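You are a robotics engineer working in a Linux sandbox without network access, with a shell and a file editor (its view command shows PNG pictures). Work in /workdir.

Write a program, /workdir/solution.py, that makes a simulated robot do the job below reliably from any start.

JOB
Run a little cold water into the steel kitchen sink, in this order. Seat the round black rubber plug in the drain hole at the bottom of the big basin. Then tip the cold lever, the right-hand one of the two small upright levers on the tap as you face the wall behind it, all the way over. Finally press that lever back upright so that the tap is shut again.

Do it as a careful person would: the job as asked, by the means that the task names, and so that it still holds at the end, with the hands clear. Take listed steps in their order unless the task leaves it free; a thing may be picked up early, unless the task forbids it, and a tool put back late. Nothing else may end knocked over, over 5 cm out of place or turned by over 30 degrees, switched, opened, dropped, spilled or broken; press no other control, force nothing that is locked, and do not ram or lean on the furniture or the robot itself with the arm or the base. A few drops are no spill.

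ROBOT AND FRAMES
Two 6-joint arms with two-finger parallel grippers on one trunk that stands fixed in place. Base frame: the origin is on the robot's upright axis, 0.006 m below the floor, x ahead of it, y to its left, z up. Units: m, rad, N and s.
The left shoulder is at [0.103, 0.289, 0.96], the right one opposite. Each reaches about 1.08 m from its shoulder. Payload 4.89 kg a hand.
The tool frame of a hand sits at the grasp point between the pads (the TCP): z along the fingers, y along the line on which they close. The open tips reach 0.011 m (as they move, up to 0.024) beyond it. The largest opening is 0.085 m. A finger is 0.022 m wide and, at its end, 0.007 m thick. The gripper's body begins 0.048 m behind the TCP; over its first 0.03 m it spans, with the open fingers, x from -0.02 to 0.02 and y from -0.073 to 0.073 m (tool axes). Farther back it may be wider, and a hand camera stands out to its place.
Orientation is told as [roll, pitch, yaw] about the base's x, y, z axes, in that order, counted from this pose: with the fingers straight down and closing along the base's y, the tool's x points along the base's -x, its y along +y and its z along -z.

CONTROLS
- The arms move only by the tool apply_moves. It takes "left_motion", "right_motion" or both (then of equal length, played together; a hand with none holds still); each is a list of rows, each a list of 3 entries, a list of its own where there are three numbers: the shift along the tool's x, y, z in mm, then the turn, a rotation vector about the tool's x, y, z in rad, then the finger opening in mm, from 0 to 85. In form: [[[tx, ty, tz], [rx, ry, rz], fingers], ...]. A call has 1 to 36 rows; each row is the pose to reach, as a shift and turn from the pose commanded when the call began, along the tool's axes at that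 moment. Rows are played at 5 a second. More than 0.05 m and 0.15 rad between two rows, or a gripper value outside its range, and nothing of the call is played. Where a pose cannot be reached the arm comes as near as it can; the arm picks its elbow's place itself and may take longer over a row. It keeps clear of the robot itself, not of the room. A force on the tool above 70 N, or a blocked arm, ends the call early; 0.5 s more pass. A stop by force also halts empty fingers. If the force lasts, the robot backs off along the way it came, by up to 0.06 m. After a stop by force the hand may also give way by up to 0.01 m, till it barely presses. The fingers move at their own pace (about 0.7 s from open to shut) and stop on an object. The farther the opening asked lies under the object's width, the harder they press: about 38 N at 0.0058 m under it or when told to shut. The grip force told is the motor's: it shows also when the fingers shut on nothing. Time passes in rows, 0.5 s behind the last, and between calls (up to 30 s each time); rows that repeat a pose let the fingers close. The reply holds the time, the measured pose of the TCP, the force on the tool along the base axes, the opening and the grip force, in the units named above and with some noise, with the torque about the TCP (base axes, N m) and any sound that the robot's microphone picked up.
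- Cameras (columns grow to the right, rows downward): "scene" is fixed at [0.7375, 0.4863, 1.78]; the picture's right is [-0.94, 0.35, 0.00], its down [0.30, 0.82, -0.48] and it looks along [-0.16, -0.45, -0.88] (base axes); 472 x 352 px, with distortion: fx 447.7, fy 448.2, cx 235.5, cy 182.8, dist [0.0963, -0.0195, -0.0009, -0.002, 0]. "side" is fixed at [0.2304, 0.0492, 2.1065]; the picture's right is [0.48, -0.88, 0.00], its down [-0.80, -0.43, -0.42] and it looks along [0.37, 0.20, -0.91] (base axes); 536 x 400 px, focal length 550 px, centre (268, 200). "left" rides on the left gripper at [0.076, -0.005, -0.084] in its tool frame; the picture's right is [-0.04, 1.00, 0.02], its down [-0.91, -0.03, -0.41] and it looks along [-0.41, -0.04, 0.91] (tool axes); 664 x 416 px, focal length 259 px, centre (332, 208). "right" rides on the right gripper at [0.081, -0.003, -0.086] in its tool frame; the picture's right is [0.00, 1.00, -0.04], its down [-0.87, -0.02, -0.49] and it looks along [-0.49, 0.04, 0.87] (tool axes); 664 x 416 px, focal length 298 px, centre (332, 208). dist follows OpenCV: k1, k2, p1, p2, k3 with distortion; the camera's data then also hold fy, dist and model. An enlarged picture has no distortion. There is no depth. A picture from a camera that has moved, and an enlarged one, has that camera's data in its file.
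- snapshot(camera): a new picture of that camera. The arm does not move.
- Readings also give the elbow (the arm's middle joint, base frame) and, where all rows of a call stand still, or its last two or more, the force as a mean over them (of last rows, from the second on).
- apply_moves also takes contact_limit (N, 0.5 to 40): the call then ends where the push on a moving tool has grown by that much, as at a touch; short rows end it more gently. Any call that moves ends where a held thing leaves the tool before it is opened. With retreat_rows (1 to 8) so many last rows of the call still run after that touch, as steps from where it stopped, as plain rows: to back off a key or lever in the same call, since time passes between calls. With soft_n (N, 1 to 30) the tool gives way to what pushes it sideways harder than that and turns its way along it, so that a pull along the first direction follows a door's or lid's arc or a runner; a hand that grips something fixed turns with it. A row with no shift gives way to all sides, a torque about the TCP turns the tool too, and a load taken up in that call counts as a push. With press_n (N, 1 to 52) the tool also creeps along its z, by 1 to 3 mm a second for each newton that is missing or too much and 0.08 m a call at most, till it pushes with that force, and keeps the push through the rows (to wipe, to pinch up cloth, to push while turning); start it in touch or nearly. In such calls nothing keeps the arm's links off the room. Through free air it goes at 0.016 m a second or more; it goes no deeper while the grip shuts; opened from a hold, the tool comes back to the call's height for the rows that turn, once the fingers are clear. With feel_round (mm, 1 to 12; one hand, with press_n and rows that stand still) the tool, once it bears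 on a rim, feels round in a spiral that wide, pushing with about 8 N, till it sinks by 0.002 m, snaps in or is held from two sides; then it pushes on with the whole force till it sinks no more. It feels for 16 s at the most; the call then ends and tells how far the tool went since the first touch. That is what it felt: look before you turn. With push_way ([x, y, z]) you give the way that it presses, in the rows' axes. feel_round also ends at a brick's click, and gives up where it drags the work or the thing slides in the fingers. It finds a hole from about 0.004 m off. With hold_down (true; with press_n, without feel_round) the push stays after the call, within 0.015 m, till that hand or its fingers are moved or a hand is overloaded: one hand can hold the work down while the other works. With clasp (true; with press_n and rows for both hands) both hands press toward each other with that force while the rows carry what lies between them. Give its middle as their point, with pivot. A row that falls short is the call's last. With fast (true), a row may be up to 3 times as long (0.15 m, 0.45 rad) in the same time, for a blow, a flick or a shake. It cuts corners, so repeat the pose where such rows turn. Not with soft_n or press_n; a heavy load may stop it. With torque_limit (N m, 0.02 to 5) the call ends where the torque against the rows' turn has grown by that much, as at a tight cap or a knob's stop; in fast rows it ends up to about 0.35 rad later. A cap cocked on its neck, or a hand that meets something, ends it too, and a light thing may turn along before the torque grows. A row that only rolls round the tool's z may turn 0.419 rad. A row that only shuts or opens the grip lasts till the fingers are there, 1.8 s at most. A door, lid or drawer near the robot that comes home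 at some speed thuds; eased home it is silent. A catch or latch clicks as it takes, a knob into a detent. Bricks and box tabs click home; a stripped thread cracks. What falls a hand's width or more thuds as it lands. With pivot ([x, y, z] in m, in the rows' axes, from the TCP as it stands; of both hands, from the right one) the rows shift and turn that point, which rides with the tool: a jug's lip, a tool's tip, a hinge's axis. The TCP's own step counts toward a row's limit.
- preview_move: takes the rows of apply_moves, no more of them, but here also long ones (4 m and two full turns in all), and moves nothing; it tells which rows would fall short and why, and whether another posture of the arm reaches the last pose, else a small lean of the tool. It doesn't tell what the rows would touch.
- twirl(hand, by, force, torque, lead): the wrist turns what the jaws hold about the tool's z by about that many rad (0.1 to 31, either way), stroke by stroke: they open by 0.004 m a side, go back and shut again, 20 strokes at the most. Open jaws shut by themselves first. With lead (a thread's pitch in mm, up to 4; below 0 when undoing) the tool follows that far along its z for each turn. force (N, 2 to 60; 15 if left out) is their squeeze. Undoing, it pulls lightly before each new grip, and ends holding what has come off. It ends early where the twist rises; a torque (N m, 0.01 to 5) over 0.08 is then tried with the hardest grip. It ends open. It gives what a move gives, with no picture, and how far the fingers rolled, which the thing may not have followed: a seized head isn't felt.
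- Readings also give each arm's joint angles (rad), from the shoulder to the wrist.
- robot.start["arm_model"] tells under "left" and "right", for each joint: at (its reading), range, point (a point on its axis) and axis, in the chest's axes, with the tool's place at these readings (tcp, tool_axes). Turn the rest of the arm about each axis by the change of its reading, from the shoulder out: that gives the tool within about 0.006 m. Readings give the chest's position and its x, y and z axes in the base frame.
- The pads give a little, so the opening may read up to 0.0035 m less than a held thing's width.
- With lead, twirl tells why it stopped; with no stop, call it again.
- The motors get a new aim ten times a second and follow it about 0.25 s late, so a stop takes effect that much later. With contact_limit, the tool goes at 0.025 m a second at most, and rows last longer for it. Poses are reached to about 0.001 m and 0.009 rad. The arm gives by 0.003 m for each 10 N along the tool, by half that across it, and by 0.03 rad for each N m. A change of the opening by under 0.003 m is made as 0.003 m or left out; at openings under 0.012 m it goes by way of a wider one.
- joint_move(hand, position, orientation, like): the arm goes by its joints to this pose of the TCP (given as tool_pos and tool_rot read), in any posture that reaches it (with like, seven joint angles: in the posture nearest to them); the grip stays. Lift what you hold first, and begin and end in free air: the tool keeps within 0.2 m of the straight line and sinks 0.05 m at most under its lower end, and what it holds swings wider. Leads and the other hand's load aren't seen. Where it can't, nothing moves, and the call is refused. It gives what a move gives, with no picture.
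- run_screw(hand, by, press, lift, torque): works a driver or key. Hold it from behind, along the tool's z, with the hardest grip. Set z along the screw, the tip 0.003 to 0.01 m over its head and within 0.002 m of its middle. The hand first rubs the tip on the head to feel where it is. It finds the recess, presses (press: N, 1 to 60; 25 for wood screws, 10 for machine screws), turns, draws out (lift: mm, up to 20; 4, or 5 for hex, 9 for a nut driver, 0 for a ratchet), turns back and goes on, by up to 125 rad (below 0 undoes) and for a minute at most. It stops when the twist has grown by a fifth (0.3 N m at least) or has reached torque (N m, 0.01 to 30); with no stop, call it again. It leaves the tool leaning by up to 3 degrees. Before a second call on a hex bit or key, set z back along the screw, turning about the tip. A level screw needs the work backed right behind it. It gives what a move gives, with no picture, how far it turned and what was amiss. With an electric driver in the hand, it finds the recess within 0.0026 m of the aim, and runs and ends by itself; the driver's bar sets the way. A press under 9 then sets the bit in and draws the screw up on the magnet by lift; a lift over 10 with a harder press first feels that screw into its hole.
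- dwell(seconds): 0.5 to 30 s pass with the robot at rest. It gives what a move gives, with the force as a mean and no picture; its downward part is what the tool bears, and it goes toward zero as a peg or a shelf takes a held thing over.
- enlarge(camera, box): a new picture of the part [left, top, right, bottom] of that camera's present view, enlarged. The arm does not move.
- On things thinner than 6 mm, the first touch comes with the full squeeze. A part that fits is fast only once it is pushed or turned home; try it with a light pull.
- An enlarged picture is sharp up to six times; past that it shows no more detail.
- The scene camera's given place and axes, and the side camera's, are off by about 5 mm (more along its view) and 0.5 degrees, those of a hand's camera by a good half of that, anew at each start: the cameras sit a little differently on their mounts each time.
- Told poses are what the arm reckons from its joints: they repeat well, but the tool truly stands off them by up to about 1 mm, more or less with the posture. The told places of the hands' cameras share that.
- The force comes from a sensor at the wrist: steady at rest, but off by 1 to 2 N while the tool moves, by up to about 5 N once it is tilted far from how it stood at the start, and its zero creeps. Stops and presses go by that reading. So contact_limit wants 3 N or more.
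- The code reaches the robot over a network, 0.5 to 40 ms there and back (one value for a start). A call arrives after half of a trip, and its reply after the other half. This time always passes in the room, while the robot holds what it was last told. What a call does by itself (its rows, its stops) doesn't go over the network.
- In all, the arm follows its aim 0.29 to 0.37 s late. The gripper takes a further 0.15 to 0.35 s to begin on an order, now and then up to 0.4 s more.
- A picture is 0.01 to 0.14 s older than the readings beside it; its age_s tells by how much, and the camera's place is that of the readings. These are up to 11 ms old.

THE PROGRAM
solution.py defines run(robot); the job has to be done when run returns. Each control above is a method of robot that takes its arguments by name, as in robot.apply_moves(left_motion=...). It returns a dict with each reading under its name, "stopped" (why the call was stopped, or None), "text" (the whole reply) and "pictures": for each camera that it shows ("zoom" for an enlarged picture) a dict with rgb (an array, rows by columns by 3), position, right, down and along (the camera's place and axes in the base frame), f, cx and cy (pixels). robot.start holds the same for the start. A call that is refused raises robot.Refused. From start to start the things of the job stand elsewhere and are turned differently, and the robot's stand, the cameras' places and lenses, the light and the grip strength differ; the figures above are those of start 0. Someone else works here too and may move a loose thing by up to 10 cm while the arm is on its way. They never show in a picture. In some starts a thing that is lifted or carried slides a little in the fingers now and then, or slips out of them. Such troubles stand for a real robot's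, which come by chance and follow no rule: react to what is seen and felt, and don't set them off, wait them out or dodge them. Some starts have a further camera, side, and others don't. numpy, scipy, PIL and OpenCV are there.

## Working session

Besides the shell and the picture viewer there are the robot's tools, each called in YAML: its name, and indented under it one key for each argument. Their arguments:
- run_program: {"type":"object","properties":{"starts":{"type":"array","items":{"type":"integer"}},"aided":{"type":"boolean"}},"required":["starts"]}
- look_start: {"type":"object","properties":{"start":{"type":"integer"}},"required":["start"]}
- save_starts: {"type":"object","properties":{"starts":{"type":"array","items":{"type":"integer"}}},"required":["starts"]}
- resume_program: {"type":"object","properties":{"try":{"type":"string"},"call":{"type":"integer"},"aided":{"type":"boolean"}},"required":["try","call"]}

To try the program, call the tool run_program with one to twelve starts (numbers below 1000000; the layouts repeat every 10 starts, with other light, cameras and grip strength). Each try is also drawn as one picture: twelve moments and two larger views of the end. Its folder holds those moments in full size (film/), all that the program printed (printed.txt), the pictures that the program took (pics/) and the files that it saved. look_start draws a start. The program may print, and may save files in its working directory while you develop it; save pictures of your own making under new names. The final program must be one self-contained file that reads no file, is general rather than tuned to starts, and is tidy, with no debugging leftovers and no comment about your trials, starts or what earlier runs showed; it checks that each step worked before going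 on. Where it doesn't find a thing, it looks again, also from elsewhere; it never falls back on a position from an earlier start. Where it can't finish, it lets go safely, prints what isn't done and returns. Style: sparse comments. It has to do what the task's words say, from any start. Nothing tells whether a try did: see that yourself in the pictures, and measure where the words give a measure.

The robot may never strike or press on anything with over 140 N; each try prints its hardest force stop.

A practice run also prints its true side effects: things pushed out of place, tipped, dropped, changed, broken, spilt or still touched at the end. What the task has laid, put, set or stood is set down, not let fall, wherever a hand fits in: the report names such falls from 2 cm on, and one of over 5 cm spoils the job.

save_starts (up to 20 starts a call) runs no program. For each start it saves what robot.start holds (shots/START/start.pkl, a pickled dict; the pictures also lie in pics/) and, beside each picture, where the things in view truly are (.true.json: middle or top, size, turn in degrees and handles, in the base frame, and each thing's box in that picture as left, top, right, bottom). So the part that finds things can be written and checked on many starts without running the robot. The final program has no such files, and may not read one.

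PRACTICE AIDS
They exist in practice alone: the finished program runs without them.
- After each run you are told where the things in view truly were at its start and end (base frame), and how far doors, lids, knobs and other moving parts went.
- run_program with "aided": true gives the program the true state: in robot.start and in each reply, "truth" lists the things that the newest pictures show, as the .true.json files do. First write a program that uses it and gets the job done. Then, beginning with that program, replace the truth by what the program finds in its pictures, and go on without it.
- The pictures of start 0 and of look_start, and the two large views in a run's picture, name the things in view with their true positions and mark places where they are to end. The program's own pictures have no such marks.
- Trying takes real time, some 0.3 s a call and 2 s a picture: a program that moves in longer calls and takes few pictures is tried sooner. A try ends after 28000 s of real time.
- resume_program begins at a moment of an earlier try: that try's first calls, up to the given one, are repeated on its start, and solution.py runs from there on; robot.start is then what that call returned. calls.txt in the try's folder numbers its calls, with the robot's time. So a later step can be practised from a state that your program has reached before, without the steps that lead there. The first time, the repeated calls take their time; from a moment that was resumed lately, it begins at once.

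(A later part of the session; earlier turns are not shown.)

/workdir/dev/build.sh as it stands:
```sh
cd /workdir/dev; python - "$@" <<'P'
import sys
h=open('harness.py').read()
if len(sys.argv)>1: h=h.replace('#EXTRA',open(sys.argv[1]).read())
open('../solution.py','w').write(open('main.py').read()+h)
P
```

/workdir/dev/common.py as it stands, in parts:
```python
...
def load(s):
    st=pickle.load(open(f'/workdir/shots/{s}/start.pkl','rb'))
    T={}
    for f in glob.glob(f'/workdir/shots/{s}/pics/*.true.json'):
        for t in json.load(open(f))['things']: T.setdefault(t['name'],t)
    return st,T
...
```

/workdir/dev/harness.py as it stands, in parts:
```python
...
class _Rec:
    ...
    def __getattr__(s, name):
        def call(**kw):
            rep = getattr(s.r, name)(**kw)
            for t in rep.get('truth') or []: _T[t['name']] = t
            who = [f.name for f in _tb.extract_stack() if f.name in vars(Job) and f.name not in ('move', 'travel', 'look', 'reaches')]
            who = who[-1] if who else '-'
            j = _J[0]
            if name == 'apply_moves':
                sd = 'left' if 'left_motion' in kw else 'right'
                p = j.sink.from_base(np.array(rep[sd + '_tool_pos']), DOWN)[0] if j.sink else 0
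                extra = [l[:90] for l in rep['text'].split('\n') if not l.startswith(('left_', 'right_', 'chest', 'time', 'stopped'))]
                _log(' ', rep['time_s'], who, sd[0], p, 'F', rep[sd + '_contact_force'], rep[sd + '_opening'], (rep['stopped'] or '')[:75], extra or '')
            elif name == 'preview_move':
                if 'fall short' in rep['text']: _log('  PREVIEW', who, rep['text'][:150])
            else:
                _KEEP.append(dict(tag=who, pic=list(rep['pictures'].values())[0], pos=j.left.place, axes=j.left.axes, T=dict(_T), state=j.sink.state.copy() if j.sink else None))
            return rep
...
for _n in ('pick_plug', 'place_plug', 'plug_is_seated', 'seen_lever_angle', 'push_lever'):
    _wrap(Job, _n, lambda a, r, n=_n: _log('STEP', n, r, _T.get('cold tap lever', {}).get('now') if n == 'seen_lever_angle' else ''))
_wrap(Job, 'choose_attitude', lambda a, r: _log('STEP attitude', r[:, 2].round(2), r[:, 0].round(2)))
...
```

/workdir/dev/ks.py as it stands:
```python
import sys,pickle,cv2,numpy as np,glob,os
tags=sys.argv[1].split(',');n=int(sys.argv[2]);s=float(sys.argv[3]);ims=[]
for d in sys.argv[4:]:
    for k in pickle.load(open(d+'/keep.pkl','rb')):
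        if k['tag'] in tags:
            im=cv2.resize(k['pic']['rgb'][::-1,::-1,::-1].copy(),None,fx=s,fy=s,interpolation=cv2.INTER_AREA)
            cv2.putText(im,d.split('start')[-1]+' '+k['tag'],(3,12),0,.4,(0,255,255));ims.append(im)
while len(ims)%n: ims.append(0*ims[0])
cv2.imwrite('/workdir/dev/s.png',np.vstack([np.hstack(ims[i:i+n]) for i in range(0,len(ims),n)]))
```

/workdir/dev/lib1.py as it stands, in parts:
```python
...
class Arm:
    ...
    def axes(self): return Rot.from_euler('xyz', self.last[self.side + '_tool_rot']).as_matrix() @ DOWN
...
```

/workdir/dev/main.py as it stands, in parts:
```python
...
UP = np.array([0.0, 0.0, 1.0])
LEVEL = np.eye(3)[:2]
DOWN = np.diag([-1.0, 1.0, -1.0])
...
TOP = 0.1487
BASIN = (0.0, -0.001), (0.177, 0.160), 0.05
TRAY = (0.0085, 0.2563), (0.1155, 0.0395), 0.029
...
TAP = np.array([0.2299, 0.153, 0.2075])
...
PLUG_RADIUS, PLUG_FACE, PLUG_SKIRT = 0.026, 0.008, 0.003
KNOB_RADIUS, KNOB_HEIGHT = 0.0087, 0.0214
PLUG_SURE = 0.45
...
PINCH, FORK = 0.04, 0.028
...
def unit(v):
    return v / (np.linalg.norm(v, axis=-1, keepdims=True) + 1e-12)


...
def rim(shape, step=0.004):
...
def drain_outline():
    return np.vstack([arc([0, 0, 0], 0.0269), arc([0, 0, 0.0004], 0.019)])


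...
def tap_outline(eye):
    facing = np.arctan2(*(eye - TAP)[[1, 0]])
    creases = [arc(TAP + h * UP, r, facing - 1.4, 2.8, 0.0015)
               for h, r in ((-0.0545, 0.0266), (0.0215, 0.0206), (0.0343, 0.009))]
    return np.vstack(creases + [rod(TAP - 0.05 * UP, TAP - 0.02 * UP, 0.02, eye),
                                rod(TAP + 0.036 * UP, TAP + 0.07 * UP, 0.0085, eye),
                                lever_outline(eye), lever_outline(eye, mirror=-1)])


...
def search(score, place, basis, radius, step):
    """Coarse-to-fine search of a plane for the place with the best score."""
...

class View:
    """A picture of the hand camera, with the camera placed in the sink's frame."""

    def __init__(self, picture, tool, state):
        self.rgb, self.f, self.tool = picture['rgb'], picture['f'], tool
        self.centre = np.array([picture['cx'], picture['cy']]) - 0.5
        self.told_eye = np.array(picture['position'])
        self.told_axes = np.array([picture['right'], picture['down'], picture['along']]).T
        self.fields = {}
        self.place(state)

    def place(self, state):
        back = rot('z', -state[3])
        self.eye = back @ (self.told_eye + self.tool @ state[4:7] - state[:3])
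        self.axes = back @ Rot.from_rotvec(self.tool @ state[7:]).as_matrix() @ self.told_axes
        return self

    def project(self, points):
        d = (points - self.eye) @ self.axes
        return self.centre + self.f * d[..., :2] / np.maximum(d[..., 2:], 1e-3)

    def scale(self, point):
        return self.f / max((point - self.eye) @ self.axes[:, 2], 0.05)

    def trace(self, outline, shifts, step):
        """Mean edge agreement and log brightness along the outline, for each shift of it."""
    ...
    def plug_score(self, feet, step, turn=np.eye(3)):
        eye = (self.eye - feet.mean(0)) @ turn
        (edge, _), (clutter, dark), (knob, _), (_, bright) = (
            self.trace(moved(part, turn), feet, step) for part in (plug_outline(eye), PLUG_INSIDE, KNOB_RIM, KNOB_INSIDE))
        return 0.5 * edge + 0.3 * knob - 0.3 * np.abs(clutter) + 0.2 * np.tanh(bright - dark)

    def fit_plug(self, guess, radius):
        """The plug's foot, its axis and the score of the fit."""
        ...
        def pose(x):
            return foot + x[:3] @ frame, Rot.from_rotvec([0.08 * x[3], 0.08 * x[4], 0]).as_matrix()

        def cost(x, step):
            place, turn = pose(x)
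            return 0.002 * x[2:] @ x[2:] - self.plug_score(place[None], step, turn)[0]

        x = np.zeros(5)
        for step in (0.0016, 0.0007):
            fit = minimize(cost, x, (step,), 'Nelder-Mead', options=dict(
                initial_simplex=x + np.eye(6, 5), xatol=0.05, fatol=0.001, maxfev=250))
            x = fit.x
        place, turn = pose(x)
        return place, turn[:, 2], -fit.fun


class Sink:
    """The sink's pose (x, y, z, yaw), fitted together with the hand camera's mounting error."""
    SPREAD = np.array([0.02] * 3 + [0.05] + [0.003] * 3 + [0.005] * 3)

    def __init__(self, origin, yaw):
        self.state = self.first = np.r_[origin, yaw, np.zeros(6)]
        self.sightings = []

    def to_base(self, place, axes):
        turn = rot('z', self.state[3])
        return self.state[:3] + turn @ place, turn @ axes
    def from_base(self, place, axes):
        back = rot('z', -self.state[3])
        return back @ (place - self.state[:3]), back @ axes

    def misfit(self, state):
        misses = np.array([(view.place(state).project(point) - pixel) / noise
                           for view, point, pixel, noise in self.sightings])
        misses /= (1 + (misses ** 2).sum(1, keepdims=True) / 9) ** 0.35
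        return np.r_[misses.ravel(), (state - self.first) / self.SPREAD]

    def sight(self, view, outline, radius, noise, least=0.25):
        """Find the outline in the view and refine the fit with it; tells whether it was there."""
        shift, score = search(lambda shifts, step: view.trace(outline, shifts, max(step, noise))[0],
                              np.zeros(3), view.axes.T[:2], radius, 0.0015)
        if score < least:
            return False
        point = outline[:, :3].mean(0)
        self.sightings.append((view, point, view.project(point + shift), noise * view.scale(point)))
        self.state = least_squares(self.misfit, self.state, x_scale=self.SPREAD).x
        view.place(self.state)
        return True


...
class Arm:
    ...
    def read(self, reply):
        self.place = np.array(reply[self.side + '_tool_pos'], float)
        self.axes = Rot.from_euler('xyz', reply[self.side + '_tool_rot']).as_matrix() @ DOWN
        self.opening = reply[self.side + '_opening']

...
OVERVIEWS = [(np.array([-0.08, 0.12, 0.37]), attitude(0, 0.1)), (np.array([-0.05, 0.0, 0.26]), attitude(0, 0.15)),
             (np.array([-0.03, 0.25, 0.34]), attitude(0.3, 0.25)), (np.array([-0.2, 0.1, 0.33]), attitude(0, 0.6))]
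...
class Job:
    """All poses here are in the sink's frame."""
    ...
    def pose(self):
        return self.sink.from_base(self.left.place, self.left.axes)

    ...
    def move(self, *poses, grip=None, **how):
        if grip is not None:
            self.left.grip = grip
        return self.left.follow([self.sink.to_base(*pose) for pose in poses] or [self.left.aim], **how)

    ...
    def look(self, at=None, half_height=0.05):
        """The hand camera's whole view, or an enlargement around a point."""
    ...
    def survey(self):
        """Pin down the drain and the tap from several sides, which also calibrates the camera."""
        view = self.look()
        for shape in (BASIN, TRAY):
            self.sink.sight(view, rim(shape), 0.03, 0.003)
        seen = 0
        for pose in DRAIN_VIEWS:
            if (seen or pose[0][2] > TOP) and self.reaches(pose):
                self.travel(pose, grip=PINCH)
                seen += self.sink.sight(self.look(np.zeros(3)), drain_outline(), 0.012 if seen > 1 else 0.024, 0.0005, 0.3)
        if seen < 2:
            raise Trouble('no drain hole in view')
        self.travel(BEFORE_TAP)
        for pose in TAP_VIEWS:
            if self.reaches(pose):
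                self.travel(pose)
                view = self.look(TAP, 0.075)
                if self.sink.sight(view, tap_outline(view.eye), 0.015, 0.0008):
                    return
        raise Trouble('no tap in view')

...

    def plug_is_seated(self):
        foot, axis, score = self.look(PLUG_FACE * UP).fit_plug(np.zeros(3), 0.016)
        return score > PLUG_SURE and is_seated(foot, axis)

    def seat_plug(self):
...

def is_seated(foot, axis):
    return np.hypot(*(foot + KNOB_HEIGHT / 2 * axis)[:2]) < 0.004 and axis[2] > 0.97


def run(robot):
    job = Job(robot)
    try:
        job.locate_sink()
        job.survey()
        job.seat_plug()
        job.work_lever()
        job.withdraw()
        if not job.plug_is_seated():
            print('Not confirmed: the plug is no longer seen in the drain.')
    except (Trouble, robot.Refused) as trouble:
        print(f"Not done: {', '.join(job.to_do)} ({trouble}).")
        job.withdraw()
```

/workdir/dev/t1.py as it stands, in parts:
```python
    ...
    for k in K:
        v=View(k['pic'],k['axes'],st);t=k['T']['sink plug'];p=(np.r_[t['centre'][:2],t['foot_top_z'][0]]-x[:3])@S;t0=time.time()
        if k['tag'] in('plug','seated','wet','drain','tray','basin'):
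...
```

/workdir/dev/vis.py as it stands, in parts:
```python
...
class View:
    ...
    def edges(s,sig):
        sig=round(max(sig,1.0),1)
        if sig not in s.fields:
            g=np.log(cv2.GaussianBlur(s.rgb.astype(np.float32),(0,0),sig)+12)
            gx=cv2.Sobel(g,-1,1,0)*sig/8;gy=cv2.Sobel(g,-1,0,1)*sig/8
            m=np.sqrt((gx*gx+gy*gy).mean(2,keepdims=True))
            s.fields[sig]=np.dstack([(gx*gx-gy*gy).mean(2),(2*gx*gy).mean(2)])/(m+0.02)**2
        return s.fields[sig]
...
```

```bash
cd /workdir/runs; cut -c1-200 013_start23/log.txt; grep -v '^  [0-9]' 013_start46/log.txt 013_start2/log.txt -h | cut -c1-200
```

```text
  3.8 locate_sink r [-0.2799 -0.2998  0.5004] F [-0.4, 0.3, -0.3] 0.0853  ["right joints allow a turn about the tool's z of: [3.491, -2.618]"]
  6.1 locate_sink l [-0.0803  0.1199  0.3709] F [-0.4, 0.1, 0.2] 0.0853  ["left joints allow a turn about the tool's z of: [3.491, -2.618]"]
SIGHT 0 True [-6.1 -2.5 -3.9] 0.55 holeerr [-6.5  3.5  6.7] taperr [-6.5  4.1  6.2]
SIGHT 0 True [-1.5 -0.4 -1. ] 0.76 holeerr [-6.2  3.1  5.8] taperr [-7.2  5.4  5.3]
  8.0 survey l [-0.1084  0.0005  0.2256] F [0.6, 0.2, -1.0] 0.0394  ["left joints allow a turn about the tool's z of: [3.665, -2.269]"]
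SIGHT 1 True [-2.3 -0.4 -3.1] 0.76 holeerr [-7.8  2.9  2.4] taperr [-7.2  2.3  1.9]
  10.6 survey l [-0.0426  0.0832  0.2212] F [0.5, -0.7, -0.8] 0.0394  ["left joints allow a turn about the tool's z of: [2.269, -3.665]"]
SIGHT 2 True [ 7.4  4.5 -1.5] 0.68 holeerr [ 0.2 -0.3 -2.3] taperr [-0.5  1.5 -2.8]
  13.2 survey l [-0.0081  0.0001  0.0799] F [-0.3, 0.0, -0.2] 0.0394  ["left joints allow a turn about the tool's z of: [3.491, -2.443]"]
SIGHT 3 True [-0.3  1.3 -0.3] 0.32 holeerr [-0.2 -0.1 -1.7] taperr [-0.6  1.2 -2.2]
  15.6 survey l [0.0003 0.0006 0.1998] F [-0.1, 0.1, -0.1] 0.0394  ["left joints allow a turn about the tool's z of: [4.538, -1.396]"]
SIGHT 4 True [-0.5 -1.2 -0.7] 0.48 holeerr [-0.1 -0.3  1.5] taperr [-0.1  0.3  1. ]
  18.0 survey l [-0.0202  0.1001  0.2803] F [0.0, -0.2, -0.4] 0.0394  ["left joints allow a turn about the tool's z of: [3.491, -2.618]"]
  19.9 survey l [0.0943 0.1733 0.367 ] F [0.3, -0.3, -2.0] 0.0394  ["left joints allow a turn about the tool's z of: [3.142, -2.793]"]
SIGHT 5 True [-0.3 -1.2 -1.1] 0.51 holeerr [-0.1 -0.7 -0.5] taperr [ 0.4 -0.9 -1. ]
  22.0 find_plug l [-0.0804  0.1201  0.3711] F [0.3, -0.2, -0.5] 0.0853  ["left joints allow a turn about the tool's z of: [3.491, -2.618]"]
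PLUG 7 [0.0624 0.2607 0.1376] [ 0.02 -0.04  1.  ] 0.62 knoberr [-1.5 -0.2  1.6] tilt 0
STEP attitude [ 0.  0. -1.] [-1.  0.  0.]
  24.5 pick_plug l [0.0624 0.26   0.2717] F [-0.4, 0.1, -0.2] 0.0401  ["left joints allow a turn about the tool's z of: [3.142, -2.793]"]
PLUG 8 [0.0612 0.2588 0.1383] [ 0.02 -0.01  1.  ] 0.74 knoberr [-2.6 -1.2  2.2] tilt 0
  25.8 pick_plug l [0.0616 0.259  0.213 ] F [-0.2, 0.1, 0.2] 0.0401  ["left joints allow a turn about the tool's z of: [3.142, -2.793]"]
PLUG 9 [0.0608 0.2586 0.139 ] [ 0.03 -0.07  1.  ] 0.71 knoberr [-3.  -2.7  2.8] tilt 0
  28.9 pick_plug l [0.0617 0.2576 0.173 ] F [0.0, -0.2, -0.3] 0.0401  ["left joints allow a turn about the tool's z of: [3.142, -2.793]"]
  30.4 pick_plug l [0.0617 0.2576 0.1731] F [-0.2, -0.2, 0.0] 0.0173  ["left joints allow a turn about the tool's z of: [3.142, -2.793]"]
STEP pick_plug True 
  32.3 place_plug l [0.0144 0.1483 0.1981] F [0.6, -0.2, -0.8] 0.0 stopped in row 7 (left hand): the held thing left the tool; the commanded p ["left joints allow a turn about the tool's z of: [3.316,
  33.8 place_plug l [0.0141 0.1479 0.1982] F [0.2, 0.3, -0.3] 0.0401  ["left joints allow a turn about the tool's z of: [3.316, -2.618]"]
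  34.9 place_plug l [0.0141 0.1477 0.2588] F [-0.2, 0.3, -0.8] 0.0401  ["left joints allow a turn about the tool's z of: [3.316, -2.618]"]
STEP place_plug False 
  36.4 seat_plug l [-0.0806  0.1197  0.3699] F [0.5, -0.2, -0.3] 0.0401  ["left joints allow a turn about the tool's z of: [3.491, -2.618]"]
  37.9 find_plug l [-0.0805  0.1199  0.3702] F [0.1, -0.4, -0.4] 0.0853  ["left joints allow a turn about the tool's z of: [3.491, -2.618]"]
PLUG 11 [0.0353 0.1831 0.1524] [ 0.01 -0.01  1.  ] 0.63 knoberr [-1.4  0.2  2.4] tilt 0
STEP attitude [ 0.  0. -1.] [-1.  0.  0.]
  40.0 pick_plug l [0.0354 0.1826 0.2865] F [-1.0, -0.4, 0.1] 0.0408  ["left joints allow a turn about the tool's z of: [3.316, -2.793]"]
PLUG 12 [0.0343 0.1825 0.1533] [ 0.04 -0.02  1.  ] 0.71 knoberr [-1.7 -0.7  3.3] tilt 0
  41.4 pick_plug l [0.035  0.1819 0.2274] F [-0.2, -0.2, -0.1] 0.0408  ["left joints allow a turn about the tool's z of: [3.316, -2.793]"]
PLUG 13 [0.0343 0.1819 0.153 ] [ 0.01 -0.05  1.  ] 0.72 knoberr [-2.4 -1.7  2.9] tilt 0
  44.7 pick_plug l [0.0346 0.1807 0.1868] F [-0.2, -0.2, 0.1] 0.0408  ["left joints allow a turn about the tool's z of: [3.316, -2.793]"]
  46.2 pick_plug l [0.0346 0.1807 0.1869] F [-0.2, 0.1, 0.7] 0.0177  ["left joints allow a turn about the tool's z of: [3.316, -2.793]"]
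STEP pick_plug True 
  49.7 place_plug l [ 0.     -0.0003  0.049 ] F [0.4, -0.5, -0.3] 0.0177  ["left joints allow a turn about the tool's z of: [3.491, -2.443]"]
  54.4 place_plug l [ 0.0009 -0.0009  0.0376] F [-0.5, 0.4, 0.2] 0.0177 stopped in row 21 (left hand): the force on the tool changed by as much as  ["left joints allow a turn about the tool's z of: [3
  55.7 place_plug l [ 0.0001 -0.      0.0362] F [0.0, -0.4, -0.1] 0.0401  ["left joints allow a turn about the tool's z of: [3.491, -2.443]"]
  56.8 place_plug l [-0.0008 -0.0008  0.0953] F [0.2, 0.1, -0.4] 0.0401  ["left joints allow a turn about the tool's z of: [3.491, -2.443]"]
STEP place_plug True 
PLUG 14 [ 0.0013 -0.0016  0.0023] [ 0.1  -0.03  1.  ] 0.75 knoberr [ 0.1 -1.1  1.1] tilt 0
STEP plug_is_seated True 
  62.3 work_lever l [0.0723 0.1066 0.272 ] F [1.1, -1.2, -2.2] 0.0279  ["left joints allow a turn about the tool's z of: [1.396, -4.712]"]
  63.6 work_lever l [0.1716 0.1359 0.2924] F [1.0, -0.9, -2.6] 0.0279  ["left joints allow a turn about the tool's z of: [1.222, -4.712]"]
SIGHT 15 True [-1.   2.9 -4. ] 0.35 holeerr [-0.2 -0.1  0. ] taperr [-0.7  1.4 -0.5]
STEP seen_lever_angle 0 0.0
  64.7 work_lever l [0.1864 0.1295 0.2795] F [1.1, -0.8, -2.4] 0.0279  ["left joints allow a turn about the tool's z of: [1.222, -4.712]"]
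  67.2 work_lever l [0.2139 0.1161 0.2541] F [1.0, -0.8, -1.9] 0.0279  ["left joints allow a turn about the tool's z of: [1.222, -4.712]"]
  70.9 push_lever l [0.174  0.1234 0.2272] F [2.6, -4.4, 2.0] 0.0289  ["left joints allow a turn about the tool's z of: [1.222, -4.712]"]
  74.3 push_lever l [0.1703 0.1236 0.219 ] F [3.2, -2.3, 0.9] 0.0286 stopped in row 14 (left hand): the force on the tool changed by as much as  ["left joints allow a turn about the tool's z of: [1.22
STEP push_lever (np.int64(75), True) 
STEP true lever 75.0
  78.5 push_lever l [0.2045 0.1178 0.2669] F [-3.3, 2.8, -3.6] 0.0289  ["left joints allow a turn about the tool's z of: [1.222, -4.712]"]
  81.7 push_lever l [0.2156 0.1172 0.2709] F [-2.7, 2.0, -3.1] 0.0286 stopped in row 13 (left hand): the force on the tool changed by as much as  ["left joints allow a turn about the tool's z of: [1.2
STEP push_lever (np.int64(0), True) 
STEP true lever -0.0
  82.9 work_lever l [0.2122 0.117  0.2648] F [1.4, -0.8, -2.0] 0.0279  ["left joints allow a turn about the tool's z of: [1.222, -4.712]"]
  84.4 work_lever l [0.1728 0.1357 0.2917] F [1.1, -0.8, -2.2] 0.0279  ["left joints allow a turn about the tool's z of: [1.222, -4.712]"]
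SIGHT 18 True [-0.1 -0.4  0.4] 0.43 holeerr [-0.2 -0.2 -0.2] taperr [-0.5  1.  -0.7]
STEP seen_lever_angle 0 -0.0
  89.4 withdraw l [-0.0189  0.0995  0.2797] F [0.2, -0.1, 0.0] 0.0279  ["left joints allow a turn about the tool's z of: [3.491, -2.618]"]
PLUG 19 [ 0.0026 -0.0024 -0.0027] [ 0.08 -0.05  1.  ] 0.83 knoberr [ 0.9 -1.9 -3.6] tilt 0
STEP plug_is_seated False 
END [] [ 0.6318 -0.1252  0.7418 -0.0673 -0.0061 -0.0026  0.0035 -0.0009 -0.0002  0.0027]
SIGHT 0 True [10.6  1.4  5.4] 0.59 holeerr [1.6 6.5 0.7] taperr [4.3 3.7 0.2]
SIGHT 0 True [-5.1 -0.6 -2.6] 0.73 holeerr [ 2.5  5.8 -1.4] taperr [ 1.1  7.7 -1.9]
SIGHT 1 True [ 0.6 -0.2  0.6] 0.74 holeerr [ 2.9  5.6 -0.7] taperr [ 1.   8.1 -1.2]
SIGHT 2 True [ 1.1 -3.1  3.1] 0.72 holeerr [0.5 0.9 0.8] taperr [-1.   3.1  0.3]
SIGHT 3 True [-0.4 -1.  -0.2] 0.7 holeerr [0.7 0.7 0.6] taperr [-1.   2.9  0.1]
SIGHT 4 True [-1.1 -0.1 -0.2] 0.78 holeerr [0.2 0.3 1.8] taperr [-1.1  2.2  1.3]
SIGHT 5 True [ 0.5 -1.9  1.1] 0.53 holeerr [0.2 0.4 2.5] taperr [0.5 0.5 2. ]
PLUG 7 [0.0479 0.2605 0.1311] [-0.    0.03  1.  ] 0.63 knoberr [ 1.   1.3 -2. ] tilt 0
STEP attitude [ 0.  0. -1.] [-1.  0.  0.]
PLUG 8 [0.0492 0.2604 0.13  ] [ 0.04 -0.02  1.  ] 0.73 knoberr [ 3.2  0.5 -3.1] tilt 0
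PLUG 9 [0.0488 0.2606 0.1309] [ 0.06 -0.01  1.  ] 0.7 knoberr [ 3.2  0.9 -2.3] tilt 0
STEP pick_plug True 
STEP place_plug True 
PLUG 10 [-0.0032 -0.0002  0.0009] [0.14 0.01 0.99] 0.83 knoberr [ 1.9 -0.7  2.6] tilt 0
STEP plug_is_seated True 
SIGHT 11 True [-1.8 -1.9  0.4] 0.51 holeerr [ 0.1 -0.1  0.7] taperr [ 0.6 -0.4  0.2]
STEP seen_lever_angle 0 0.0
STEP push_lever (np.int64(75), True) 
STEP true lever 75.0
STEP push_lever (np.int64(0), True) 
STEP true lever -0.0
SIGHT 14 True [-0.6 -0.8  0.3] 0.51 holeerr [ 0.  -0.3  0.3] taperr [ 0.7 -0.7 -0.2]
STEP seen_lever_angle 0 -0.0
PLUG 15 [-0.0007 -0.0002 -0.0071] [ 0.08 -0.01  1.  ] 0.85 knoberr [ 3.1 -1.5 -7.5] tilt 0
STEP plug_is_seated True 
END [] [ 0.588   0.8117  0.7563  0.1161  0.0033 -0.0031 -0.0017  0.0058 -0.0017  0.0029]
SIGHT 0 True [-1.2 -1.6 -0.7] 0.5 holeerr [ 1.5  0.8 -2.9] taperr [ 2.1 -0.1 -2.4]
SIGHT 0 True [-2.3  0.4 -1.5] 0.72 holeerr [ 1.5  0.7 -3.2] taperr [ 0.8  2.4 -2.7]
SIGHT 1 True [-0.5 -0.9 -0.6] 0.74 holeerr [ 1.1 -0.2 -3.9] taperr [ 0.6  1.1 -3.4]
SIGHT 2 True [-0.1 -0.1  0. ] 0.69 holeerr [ 1.  -0.1 -3.9] taperr [ 0.5  1.1 -3.4]
SIGHT 3 True [-0.2 -0.5 -0.1] 0.71 holeerr [ 1.  -0.3 -3.5] taperr [ 0.5  0.9 -3. ]
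SIGHT 4 True [-1.6  0.  -0.5] 0.73 holeerr [ 0.3 -0.7 -2. ] taperr [ 0.1 -0.1 -1.5]
SIGHT 5 True [0.7 0.3 2.7] 0.56 holeerr [ 0.2 -0.1  1.3] taperr [ 0.4 -0.   1.8]
PLUG 7 [-0.0697  0.2574  0.1291] [0.07 0.1  0.99] 0.67 knoberr [ 4.6  4.1 -4.4] tilt 0
STEP attitude [ 0.  0. -1.] [-1.  0.  0.]
PLUG 8 [-0.0711  0.2567  0.1284] [-0.01 -0.06  1.  ] 0.63 knoberr [ 1.1  0.1 -5. ] tilt 0
PLUG 9 [-0.0549  0.2526  0.131 ] [ 0.07 -0.03  1.  ] 0.65 knoberr [-20.6   6.   -2.4] tilt 0
PLUG 10 [-0.0323  0.2482  0.1317] [ 0.06 -0.04  1.  ] 0.63 knoberr [ 1.2 -0.8 -1.7] tilt 0
PLUG 11 [-0.0325  0.2484  0.1329] [ 0.06 -0.04  1.  ] 0.72 knoberr [ 1.  -0.7 -0.4] tilt 0
STEP pick_plug True 
STEP place_plug True 
PLUG 12 [-0.0026 -0.0001  0.0009] [0.12 0.   0.99] 0.77 knoberr [ 0.3 -0.2  2.4] tilt 0
STEP plug_is_seated True 
SIGHT 13 True [ 1.2 -0.6  1.5] 0.51 holeerr [ 0.3 -0.1  2.1] taperr [ 0.8 -0.6  2.6]
STEP seen_lever_angle 3 0.0
STEP push_lever (np.int64(75), True) 
STEP true lever 75.0
STEP push_lever (np.int64(0), True) 
STEP true lever -0.0
SIGHT 16 True [-1.6 -1.   0. ] 0.49 holeerr [ 0.2 -0.3  1.2] taperr [ 0.7 -0.9  1.7]
STEP seen_lever_angle 3 -0.0
PLUG 17 [ 0.0008 -0.0003 -0.0069] [ 0.09 -0.05  0.99] 0.82 knoberr [ 2.8 -2.  -5.4] tilt 0
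STEP plug_is_seated True 
END [] [ 0.6652 -0.1663  0.7552 -0.1039 -0.0004  0.0002 -0.0025  0.0021 -0.0044  0.0005]
```

```bash
cd /workdir/dev && python ks.py survey,find_plug,pick_plug,plug_is_seated,seen_lever_angle,tipped 4 0.6 ../runs/013_start23
```

```text
(no output)
```

View /workdir/dev/s.png

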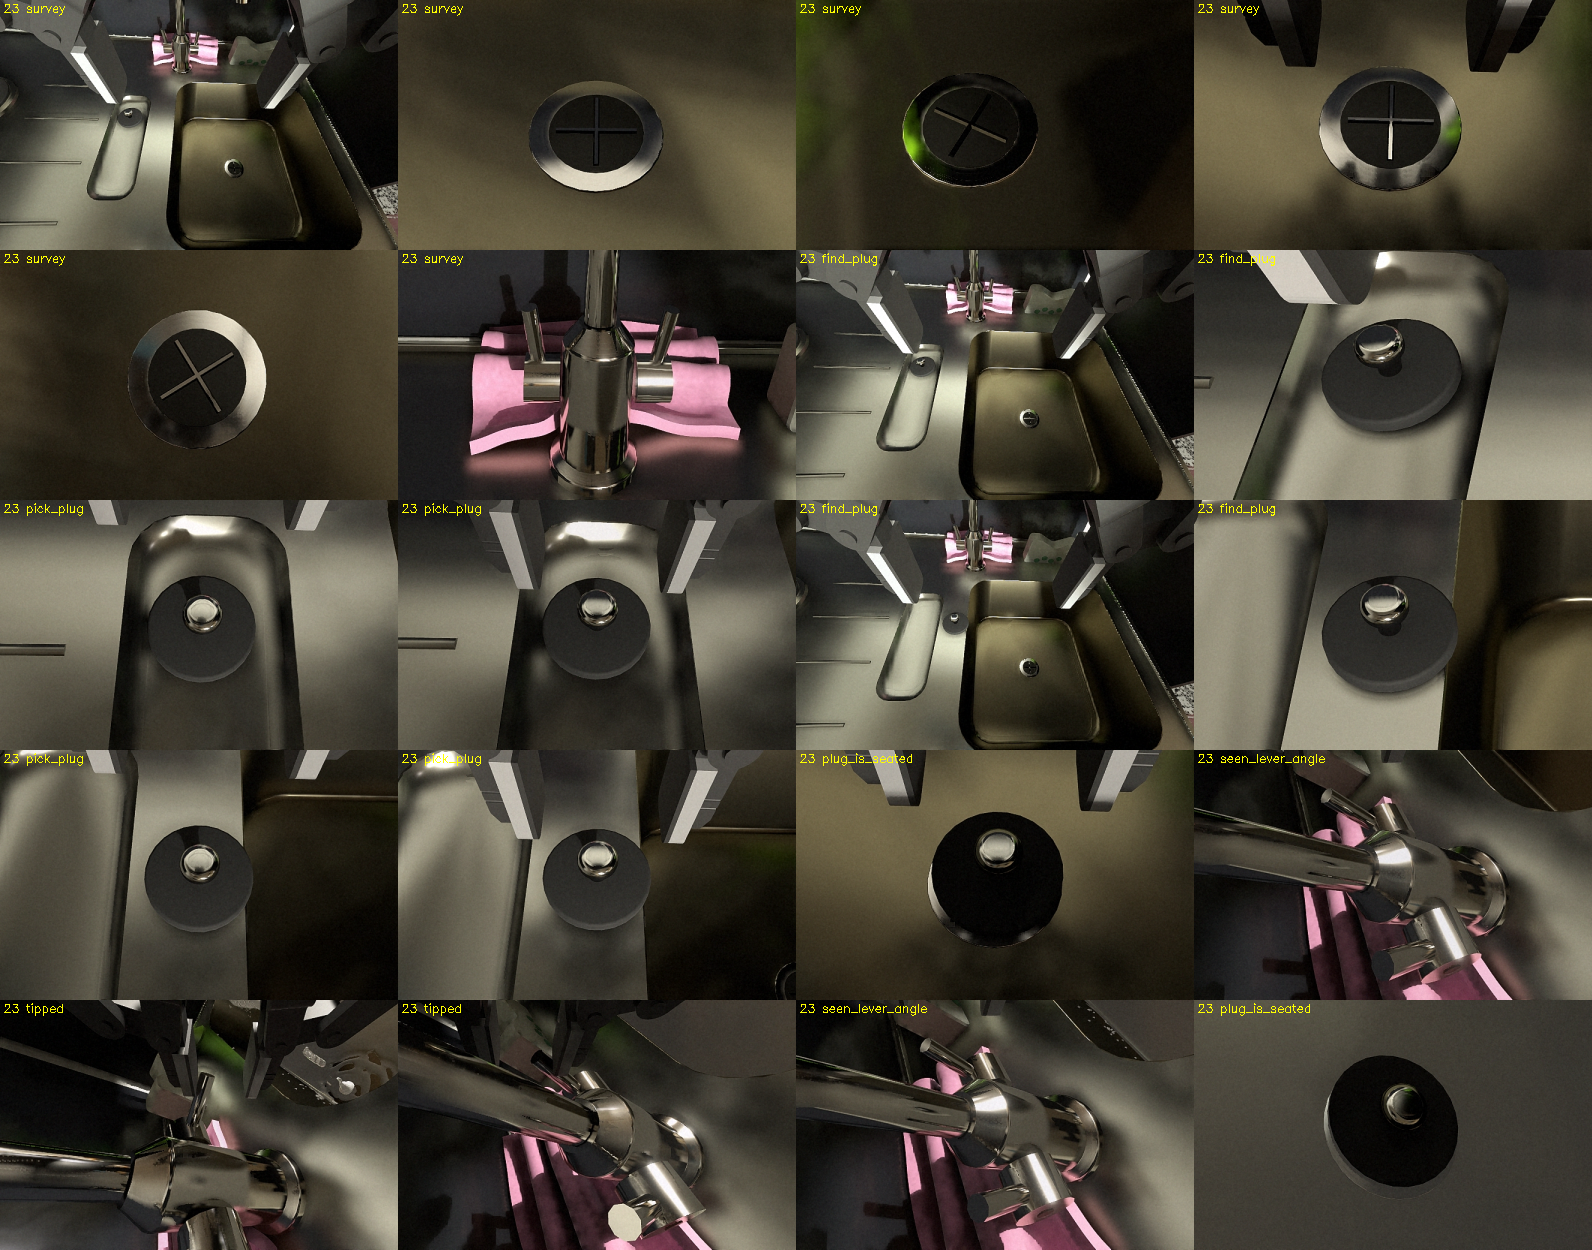

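```bash
cd /workdir/dev && cat > d2.py <<'E'
import main as m,pickle,glob,sys
from main import *
np.set_printoptions(suppress=True,precision=1,linewidth=190)
def runs(pat):
    for d in sorted(sum([glob.glob('../runs/'+p) for p in pat],[])):
        try: K=pickle.load(open(d+'/keep.pkl','rb'))
        except Exception: continue
        T=K[-1]['T']
        if not T: continue
        hole=np.array(T['kitchen plug hole']['top']);piv=np.array(T['cold tap lever']['pivot'])
        st=np.r_[hole,np.arctan2(*(piv-hole)[[1,0]])-np.arctan2(.153,.2299),np.zeros(6)]
        for k in K:
            v=k['v']=View(k['pic'],k['axes'],st);c=np.array([332,208])
            if k['tag']=='survey': k['tag']='over' if v.f<400 else 'drain' if np.linalg.norm(v.project(np.zeros(3))-c)<150 else 'tap'
        yield d[8:],K,st
def fit3(v,O,rad):
    sh,_=search(lambda s,st:v.trace(O,s,st)[0],np.zeros(3),v.axes.T[:2],rad,.0015)
    fr=np.array([*v.axes.T[:2]*.001,(O[:,:3].mean(0)+sh-v.eye)*.02]);x=np.zeros(3)
    for step in(.0012,.0005):
        r=minimize(lambda x:-v.trace(O,(sh+x@fr)[None],step)[0][0],x,method='Nelder-Mead',options=dict(initial_simplex=x+.6*np.eye(4,3),xatol=.02,fatol=.001));x=r.x
    return sh+x@fr,-r.fun
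def truecal(K,st,scale=None):
    obs=[]
    for k in K:
        if k['tag']=='drain':
            v=k['v'].place(st);p,sc=fit3(v,drain_outline(),.015);obs.append((v,(p-v.eye)@v.axes,sc))
    def f(x):
        o=[]
        for v,q,_ in obs:
            d=-v.place(x[:10]).eye@v.axes;n=np.linalg.norm(d)
            o+=[*(unit(d)-unit(q))[:2]*n/.0004,(n*x[10]/np.linalg.norm(q)-1)/.003]
        return np.r_[o,(x[:10]-st)/([.0005]*3+[.001]+[.003]*3+[.005]*3),(x[10]-1)/(scale or .03)]
    r=least_squares(f,np.r_[st,1],x_scale=.003)
    for k in K:k['v'].place(r.x[:10])
    return r.x,r.fun[:12],[round(o[2],2) for o in obs]
if __name__=='__main__':
    for d,K,st in runs(sys.argv[1:]):
        x,res,sc=truecal(K,st);print(d,1000*(x-np.r_[st,1]),res,*sc)
E
python d2.py '012*' '013*'
```

```text
012_start1 [-0.2 -0.6  0.2  0.  -3.2 -0.1  2.8  1.7  1.7  0.   4.8] [-0.1 -0.4  1.8 -0.1  0.1 -3.5  0.1  0.1  0.5  0.1  0.2  1.1] 0.75 0.72 0.79 0.79
012_start18 [ 0.4  0.1  0.   0.   1.4 -0.7  1.1  8.3  1.9  0.2 -4.9] [ 0.4 -1.2 -0.2 -0.7  1.2  0.7  1.  -0.1  0.1 -0.7  0.1 -0.6] 0.75 0.76 0.79 0.78
012_start46 [ 0.2  0.2 -0.1  0.   4.9 -2.6 -3.3  7.2 -4.7  0.5 -9. ] [-0.2 -0.3 -0.2 -0.1  0.3  3.1  0.5 -0.9 -0.8 -0.3  0.8 -2. ] 0.76 0.75 0.75 0.79
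012_start7 [ 0.8 -0.1  0.1  0.  -2.2  1.   0.7  4.5 -8.1 -0.  -1.6] [ 0.  -1.1 -0.4 -0.6  0.9  2.   0.5 -1.  -0.2  0.   1.3 -1.4] 0.69 0.67 0.73 0.76
013_start2 [ 0.1 -0.  -0.1  0.  -1.2  0.9 -0.8  3.8 -1.6 -0.3  7. ] [ 0.9 -0.  -0.2 -0.9  0.3  1.   0.7  0.1  0.1 -0.7 -0.3 -0.9] 0.75 0.74 0.77 0.77
013_start23 [-0.3  0.1  0.3 -0.  -7.7 -1.6  6.3  2.3  1.9  0.5  1.3] [ 0.4 -0.7 -2.3 -0.1  0.1  2.6  0.3  0.2  1.2 -0.7  0.4 -1.6] 0.77 0.71 0.79 0.74
013_start46 [ 0.1  0.1  0.1  0.   1.9 -2.7 -0.2  6.8  1.5  0.7  4.2] [-0.3 -0.9  0.4 -0.1  0.4  1.2  0.5 -0.3  0.2 -0.2  0.6 -1.8] 0.76 0.73 0.76 0.79
```

```bash
cd /workdir/dev && python - <<'E'
from d2 import *
for d,K,st in runs(['012*','013*']):
    x,res,sc=truecal(K,st,.001)
    print(d,res[2::3],[k['pic'].get('age_s') for k in K if k['tag']=='drain'],[(1000*(k['pic']['position']-k['pos'])@k['axes']) for k in K if k['tag']=='drain'])
E
```

```text
012_start1 [ 1.4 -3.9  1.   0.8] [0.048, 0.036, 0.021, 0.033] [array([ 85.8,  -1.5, -86.1]), array([ 85.5,  -1.5, -86.4]), array([ 85.3,  -1.5, -86.8]), array([ 85.7,  -1.5, -86.4])]
012_start18 [ 0.3  1.1 -0.5 -0.3] [0.023, 0.049, 0.042, 0.026] [array([ 76.5,   4.1, -80.7]), array([ 76.6,   4.7, -80.5]), array([ 76.5,   4.1, -80.5]), array([ 76.2,   4.1, -81. ])]
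012_start46 [ 0.7  3.9 -1.8 -1.5] [0.026, 0.03, 0.034, 0.028] [array([ 78.4,  -3.4, -82. ]), array([ 78.1,  -3.6, -82. ]), array([ 78.2,  -3.8, -81.9]), array([ 77.8,  -3.9, -82.1])]
012_start7 [-0.3  2.1 -0.3 -1.3] [0.029, 0.052, 0.053, 0.042] [array([ 82.5,  -6. , -82.6]), array([ 82.4,  -6.4, -82.6]), array([ 82.6,  -6.1, -82.5]), array([ 82.6,  -6.1, -82.2])]
013_start2 [-0.9  0.4  0.8 -1.3] [0.124, 0.119, 0.124, 0.108] [array([ 78.6,   5. , -85.8]), array([ 78.5,   5.7, -85.9]), array([ 78.4,   5.1, -85.9]), array([ 78.4,   5.3, -86.2])]
013_start23 [-2.5  2.5  1.4 -1.7] [0.029, 0.038, 0.036, 0.036] [array([ 75.4,   3.1, -81. ]), array([ 75.4,   3.7, -80.6]), array([ 75.3,   3.5, -80.5]), array([ 75.2,   3.8, -80.7])]
013_start46 [-0.   0.8  0.7 -2.1] [0.021, 0.025, 0.052, 0.036] [array([ 78.1,  -3.7, -82. ]), array([ 78. ,  -4. , -81.7]), array([ 78.1,  -3.6, -81.8]), array([ 78.1,  -3.8, -82.1])]
```

```bash
cd /workdir/dev && python - <<'E'
s=open('main.py').read()
def rep(a,b):
    global s
    assert s.count(a)==1,(a,s.count(a));s=s.replace(a,b)
rep('''

class View:''','''

def polish(score, size, steps):
    """Local search from zero over parameters of order one, on ever sharper edges."""
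    x = np.zeros(size)
    for step in steps:
        fit = minimize(lambda x: -score(x, step), x, method='Nelder-Mead',
                       options=dict(initial_simplex=x + np.eye(size + 1, size), xatol=0.05, fatol=0.001, maxfev=250))
        x = fit.x
    return x, -fit.fun


class View:''')
rep('''        def cost(x, step):
            place, turn = pose(x)
            return 0.002 * x[2:] @ x[2:] - self.plug_score(place[None], step, turn)[0]

        x = np.zeros(5)
        for step in (0.0016, 0.0007):
            fit = minimize(cost, x, (step,), 'Nelder-Mead', options=dict(
                initial_simplex=x + np.eye(6, 5), xatol=0.05, fatol=0.001, maxfev=250))
            x = fit.x
        place, turn = pose(x)
        return place, turn[:, 2], -fit.fun
''','''        def score(x, step):
            place, turn = pose(x)
            return self.plug_score(place[None], step, turn)[0] - 0.002 * x[2:] @ x[2:]

        x, best = polish(score, 5, (0.0016, 0.0007))
        place, turn = pose(x)
        return place, turn[:, 2], best
''')
rep("[0.05] + [0.003] * 3","[0.05] + [0.004] * 3")
rep('''        misses = np.array([(view.place(state).project(point) - pixel) / noise
                           for view, point, pixel, noise in self.sightings])
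''','''        misses = np.array([(view.place(state).bearing(point) - seen) / noise
                           for view, point, seen, noise in self.sightings])
''')
rep('''    def scale(self, point):''','''    def bearing(self, point):
        x, y, depth = (point - self.eye) @ self.axes
        return np.array([x / depth, y / depth, depth])

    def scale(self, point):''')
a=s.index("        shift, score = search(lambda shifts, step: view.trace(outline");b=s.index("        self.state = least_squares(self.misfit")
s=s[:a]+'''        point, sideways = outline[:, :3].mean(0), view.axes.T[:2]
        shift, _ = search(lambda shifts, step: view.trace(outline, shifts, max(noise, 0.0015))[0],
                          np.zeros(3), sideways, radius, 0.0015)
        frame = np.array([*0.0006 * sideways, 0.012 * (point + shift - view.eye)])
        x, score = polish(lambda x, step: view.trace(outline, (shift + x @ frame)[None], step)[0][0], 3, (0.0012, noise))
        if score < least:
            return False
        seen = view.bearing(point + shift + x @ frame)
        self.sightings.append((view, point, seen, np.array([noise / seen[2], noise / seen[2], 0.008 * seen[2]])))
'''+s[b:]
open('main.py','w').write(s)
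E
cat > d3.py <<'E'
from d2 import *
def replay(K,st,off):
    s=Sink(st[:3]+off[:3],st[3]+off[3]);sc=[]
    for k in K:
        v=k['v'].place(s.state)
        if k['tag']=='over':
            for sh in(BASIN,TRAY): s.sight(v,rim(sh),.03,.002)
        if k['tag']=='drain': s.sight(v,drain_outline(),.02,.0005)
        if k['tag']=='tap' and abs((v.eye-TAP)[1])<.06: s.sight(v,tap_outline(v.eye),.015,.0008)
    return s
if __name__=='__main__':
  A=[];B=[];C=[]
  for d,K,st in runs(sys.argv[1:]):
    if d=='012_start46':continue
    s=replay(K,st,np.array([.008,-.008,.008,.02]));x=s.state;o=[]
    for k in K:
        if k['tag'] in('plug','pick_plug'):
            t=k['T']['sink plug'];p=s.from_base(np.array(t['handles'][0]),DOWN)[0];f,a,sc=k['v'].place(x).fit_plug(p-KNOB_HEIGHT*UP,.02);o.append(1000*(f+KNOB_HEIGHT*a-p))
    A.append(np.r_[1000*(x-st)[:4],o[-1]]);r=s.misfit(x)[:-10].reshape(-1,3)
    if len(r)==7:B.append(r)
    print(d,1000*(x-st),'plug',o[-1])
  print(np.mean(A,0),np.std(A,0));print(np.c_[np.mean(B,0),np.std(B,0)])
E
python d3.py '012*' '013*'
```

```text
012_start1 [-0.  -0.1  1.6 -0.4 -2.9  0.3  1.   1.3 -0.9  0.9] plug [ 2.  -1.3 -2.5]
012_start18 [ 0.4  0.3  1.5 -1.9  1.1 -1.   0.3  6.3  1.   0.2] plug [1.2 0.3 0. ]
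012_start7 [ 1.1 -0.2  1.  -7.2 -3.2  0.9  0.7  3.1 -6.9  2.7] plug [ 1.9 -1.7 -1.4]
013_start2 [ 0.1  0.1  1.   0.5 -0.6  0.7 -2.8  3.3 -3.2 -1.6] plug [ 0.7 -0.2 -1.2]
013_start23 [-0.5 -0.4  0.   0.7 -6.7 -1.7  5.3  2.7  0.7  4. ] plug [-0.9 -0.8 -0.7]
013_start46 [ 0.2  0.4  2.6 -0.5  1.4 -2.7 -1.5  5.3 -0.5  1.8] plug [ 3.1  0.4 -1.9]
[ 0.2  0.   1.3 -1.5  1.4 -0.6 -1.3] [0.5 0.3 0.8 2.7 1.2 0.8 0.8]
[[ 0.3 -0.4  0.1  1.6  1.1  0.9]
 [-0.3  0.9 -0.4  0.3  1.3  0.3]
 [ 0.2 -0.3 -0.2  0.3  0.3  0.4]
 [-0.4  0.5  0.3  0.2  0.2  0.6]
 [ 0.7 -0.1  0.2  0.3  0.3  0.6]
 [-0.5 -0.  -0.5  0.2  0.3  0.4]
 [ 0.2 -0.4  0.6  0.3  0.6  0.5]]
```

```bash
cd /workdir/dev && python - <<'E'
s=open('main.py').read()
def rep(a,b):
    global s
    assert s.count(a)==1,(a,s.count(a));s=s.replace(a,b)
rep("((-0.0545, 0.0266), (0.0215, 0.0206), (0.0343, 0.009))","((-0.0533, 0.0266), (0.0227, 0.0206), (0.0355, 0.009))")
rep("rim(shape), 0.03, 0.003)","rim(shape), 0.03, 0.002)")
rep('''    def plug_is_seated(self):
        foot, axis, score = self.look(PLUG_FACE * UP).fit_plug(np.zeros(3), 0.016)
        return score > PLUG_SURE and is_seated(foot, axis)
''','''    def plug_is_seated(self, tolerance=0.003):
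        view = self.look(PLUG_FACE * UP)
        foot, score = search(view.plug_score, np.zeros(3), LEVEL, 0.016, 0.002)
        return score > PLUG_SURE and np.linalg.norm(foot) < tolerance
''')
rep('''def is_seated(foot, axis):
    return np.hypot(*(foot + KNOB_HEIGHT / 2 * axis)[:2]) < 0.004 and axis[2] > 0.97


''','')
rep("if not job.plug_is_seated():","if not job.plug_is_seated(0.007):")
open('main.py','w').write(s)
s=open('harness.py').read()
rep("('left_', 'right_', 'chest'","('left_', 'right_', 'left joint', 'right joint', 'chest'")
rep("if n == 'seen_lever_angle' else '')","if n == 'seen_lever_angle' else (_S[0], (np.array(_T['sink plug']['centre']) - _T['kitchen plug hole']['top']) if _T else '') if n == 'plug_is_seated' else '')")
open('harness.py','w').write(s)
E
cat > x_drop.py <<'E'
_offs = [0.012, 0.004, 0.02, 0.008, 0.016]
_place = Job.place_plug
def _drop(self):
    if not _offs: return _place(self)
    p, R = self.pose(); h = 0.034 + TOP + 0.015
    self.move((np.r_[p[:2] * (1 if p[2] > .1 else .7), h], R), (np.array([0.01, 0.159 - _offs.pop(0), h]), R))
    self.move(grip=PINCH); self.robot.dwell(seconds=1) if 0 else None
    self.way_out = [OVERVIEWS[0]]
    return False
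Job.place_plug = _drop
E
sh build.sh x_drop.py
```

```text
(no output)
```

run_program:
  starts: [30,35]
  aided: true

```text
start 30: the program ran to its end; ended at 63 s after 76 calls; force stops 0; side effects: sink plug tipped; sink plug was dropped, not set down; picture: runs/014_start30/film.png
truly, at the start (base frame, m): sink plug middle [0.546, 0.19, 0.906], turned 160.0 degrees; kitchen plug hole top [0.64, -0.055, 0.758], turned -85.0 degrees; cold tap lever middle [0.858, 0.085, 0.969], turned to 0.0 degrees (shut 0.0, open 75.0); back plate knob middle [0.349, 0.445, 0.871], turned to 0.0 degrees (shut 0.0, open 210.0); front plate knob middle [0.342, 0.524, 0.872], turned to 0.0 degrees (shut 0.0, open 210.0); kitchen tap spout middle [0.819, 0.071, 1.138], turned to 0.0 degrees (shut -35.0, open 20.0); hot tap lever middle [0.853, 0.15, 0.969], turned to 0.0 degrees (shut 0.0, open 75.0); microwave door middle [0.68, -0.526, 1.311], turned to 0.0 degrees (shut 0.0, open 96.0)
truly, at the end (base frame, m): sink plug middle [0.585, -0.19, 0.772], turned 5.0 degrees; kitchen plug hole top [0.64, -0.055, 0.758], turned -85.0 degrees; cold tap lever middle [0.858, 0.085, 0.969], turned to 0.0 degrees (shut 0.0, open 75.0); kitchen tap spout middle [0.819, 0.071, 1.138], turned to 0.0 degrees (shut -35.0, open 20.0); microwave door middle [0.68, -0.526, 1.311], turned to 0.0 degrees (shut 0.0, open 96.0); hot tap lever middle [0.853, 0.15, 0.969], turned to 0.0 degrees (shut 0.0, open 75.0); dish brush middle [0.898, -0.198, 1.04], turned -86.0 degrees; sponge middle [0.914, -0.088, 0.936]; dish cloth middle [0.931, 0.115, 0.922], its own corners [[0.852, 0.193, 0.914], [0.882, 0.021, 0.912], [0.99, 0.032, 0.929], [0.972, 0.211, 0.93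]], 55% lying open
truly, parts that move: cold tap lever turns from 0 (shut) to 75 (open) degrees: 0 at the start, 0 to 0 on the way, 0 at the end; back plate knob turns from 0 (shut) to 210 (open) degrees: 0 at the start, 0 to 0 on the way, 0 at the end; front plate knob turns from 0 (shut) to 210 (open) degrees: 0 at the start, 0 to 0 on the way, 0 at the end; kitchen tap spout turns from -35 (shut) to 20 (open) degrees: 0 at the start, 0 to 0 on the way, 0 at the end; hot tap lever turns from 0 (shut) to 75 (open) degrees: 0 at the start, 0 to 0 on the way, 0 at the end; microwave door turns from 0 (shut) to 96 (open) degrees: 0 at the start, 0 to 0 on the way, 0 at the end; sink cupboard door turns from 0 (shut) to 105 (open) degrees: 0 at the start, 0 to 0 on the way, 0 at the end
Not done: seat the plug, tip the cold lever over, shut the tap (no plug in view).

start 35: the program ran to its end; ended at 46 s after 60 calls; force stops 0; side effects: sink plug tipped; sink plug was dropped, not set down; picture: runs/014_start35/film.png
truly, at the start (base frame, m): sink plug middle [0.704, 0.167, 0.906], turned 94.0 degrees; kitchen plug hole top [0.614, -0.088, 0.759], turned -90.0 degrees; cold tap lever middle [0.844, 0.03, 0.969], turned to 0.0 degrees (shut 0.0, open 75.0); back plate knob middle [0.371, 0.436, 0.871], turned to 0.0 degrees (shut 0.0, open 210.0); kitchen tap spout middle [0.804, 0.02, 1.139], turned to 0.0 degrees (shut -35.0, open 20.0); front plate knob middle [0.371, 0.515, 0.872], turned to 0.0 degrees (shut 0.0, open 210.0); dish brush middle [0.86, -0.261, 1.04], turned -93.0 degrees
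truly, at the end (base frame, m): sink plug middle [0.577, -0.092, 0.772], turned -20.0 degrees; kitchen plug hole top [0.614, -0.088, 0.759], turned -90.0 degrees; cold tap lever middle [0.844, 0.03, 0.969], turned to 0.0 degrees (shut 0.0, open 75.0); kitchen tap spout middle [0.804, 0.02, 1.139], turned to 0.0 degrees (shut -35.0, open 20.0); hot tap lever middle [0.845, 0.095, 0.969], turned to 0.0 degrees (shut 0.0, open 75.0); sponge middle [0.883, -0.147, 0.936]; dish cloth middle [0.919, 0.054, 0.922], its own corners [[0.847, 0.138, 0.915], [0.861, -0.036, 0.912], [0.97, -0.035, 0.93], [0.969, 0.145, 0.93]], 55% lying open; dish brush middle [0.86, -0.261, 1.04], turned -93.0 degrees
truly, parts that move: cold tap lever turns from 0 (shut) to 75 (open) degrees: 0 at the start, 0 to 0 on the way, 0 at the end; back plate knob turns from 0 (shut) to 210 (open) degrees: 0 at the start, 0 to 0 on the way, 0 at the end; kitchen tap spout turns from -35 (shut) to 20 (open) degrees: 0 at the start, 0 to 0 on the way, 0 at the end; front plate knob turns from 0 (shut) to 210 (open) degrees: 0 at the start, 0 to 0 on the way, 0 at the end; hot tap lever turns from 0 (shut) to 75 (open) degrees: 0 at the start, 0 to 0 on the way, 0 at the end; sink cupboard door turns from 0 (shut) to 105 (open) degrees: 0 at the start, 0 to 0 on the way, 0 at the end
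Not done: seat the plug, tip the cold lever over, shut the tap (no plug in view).
```

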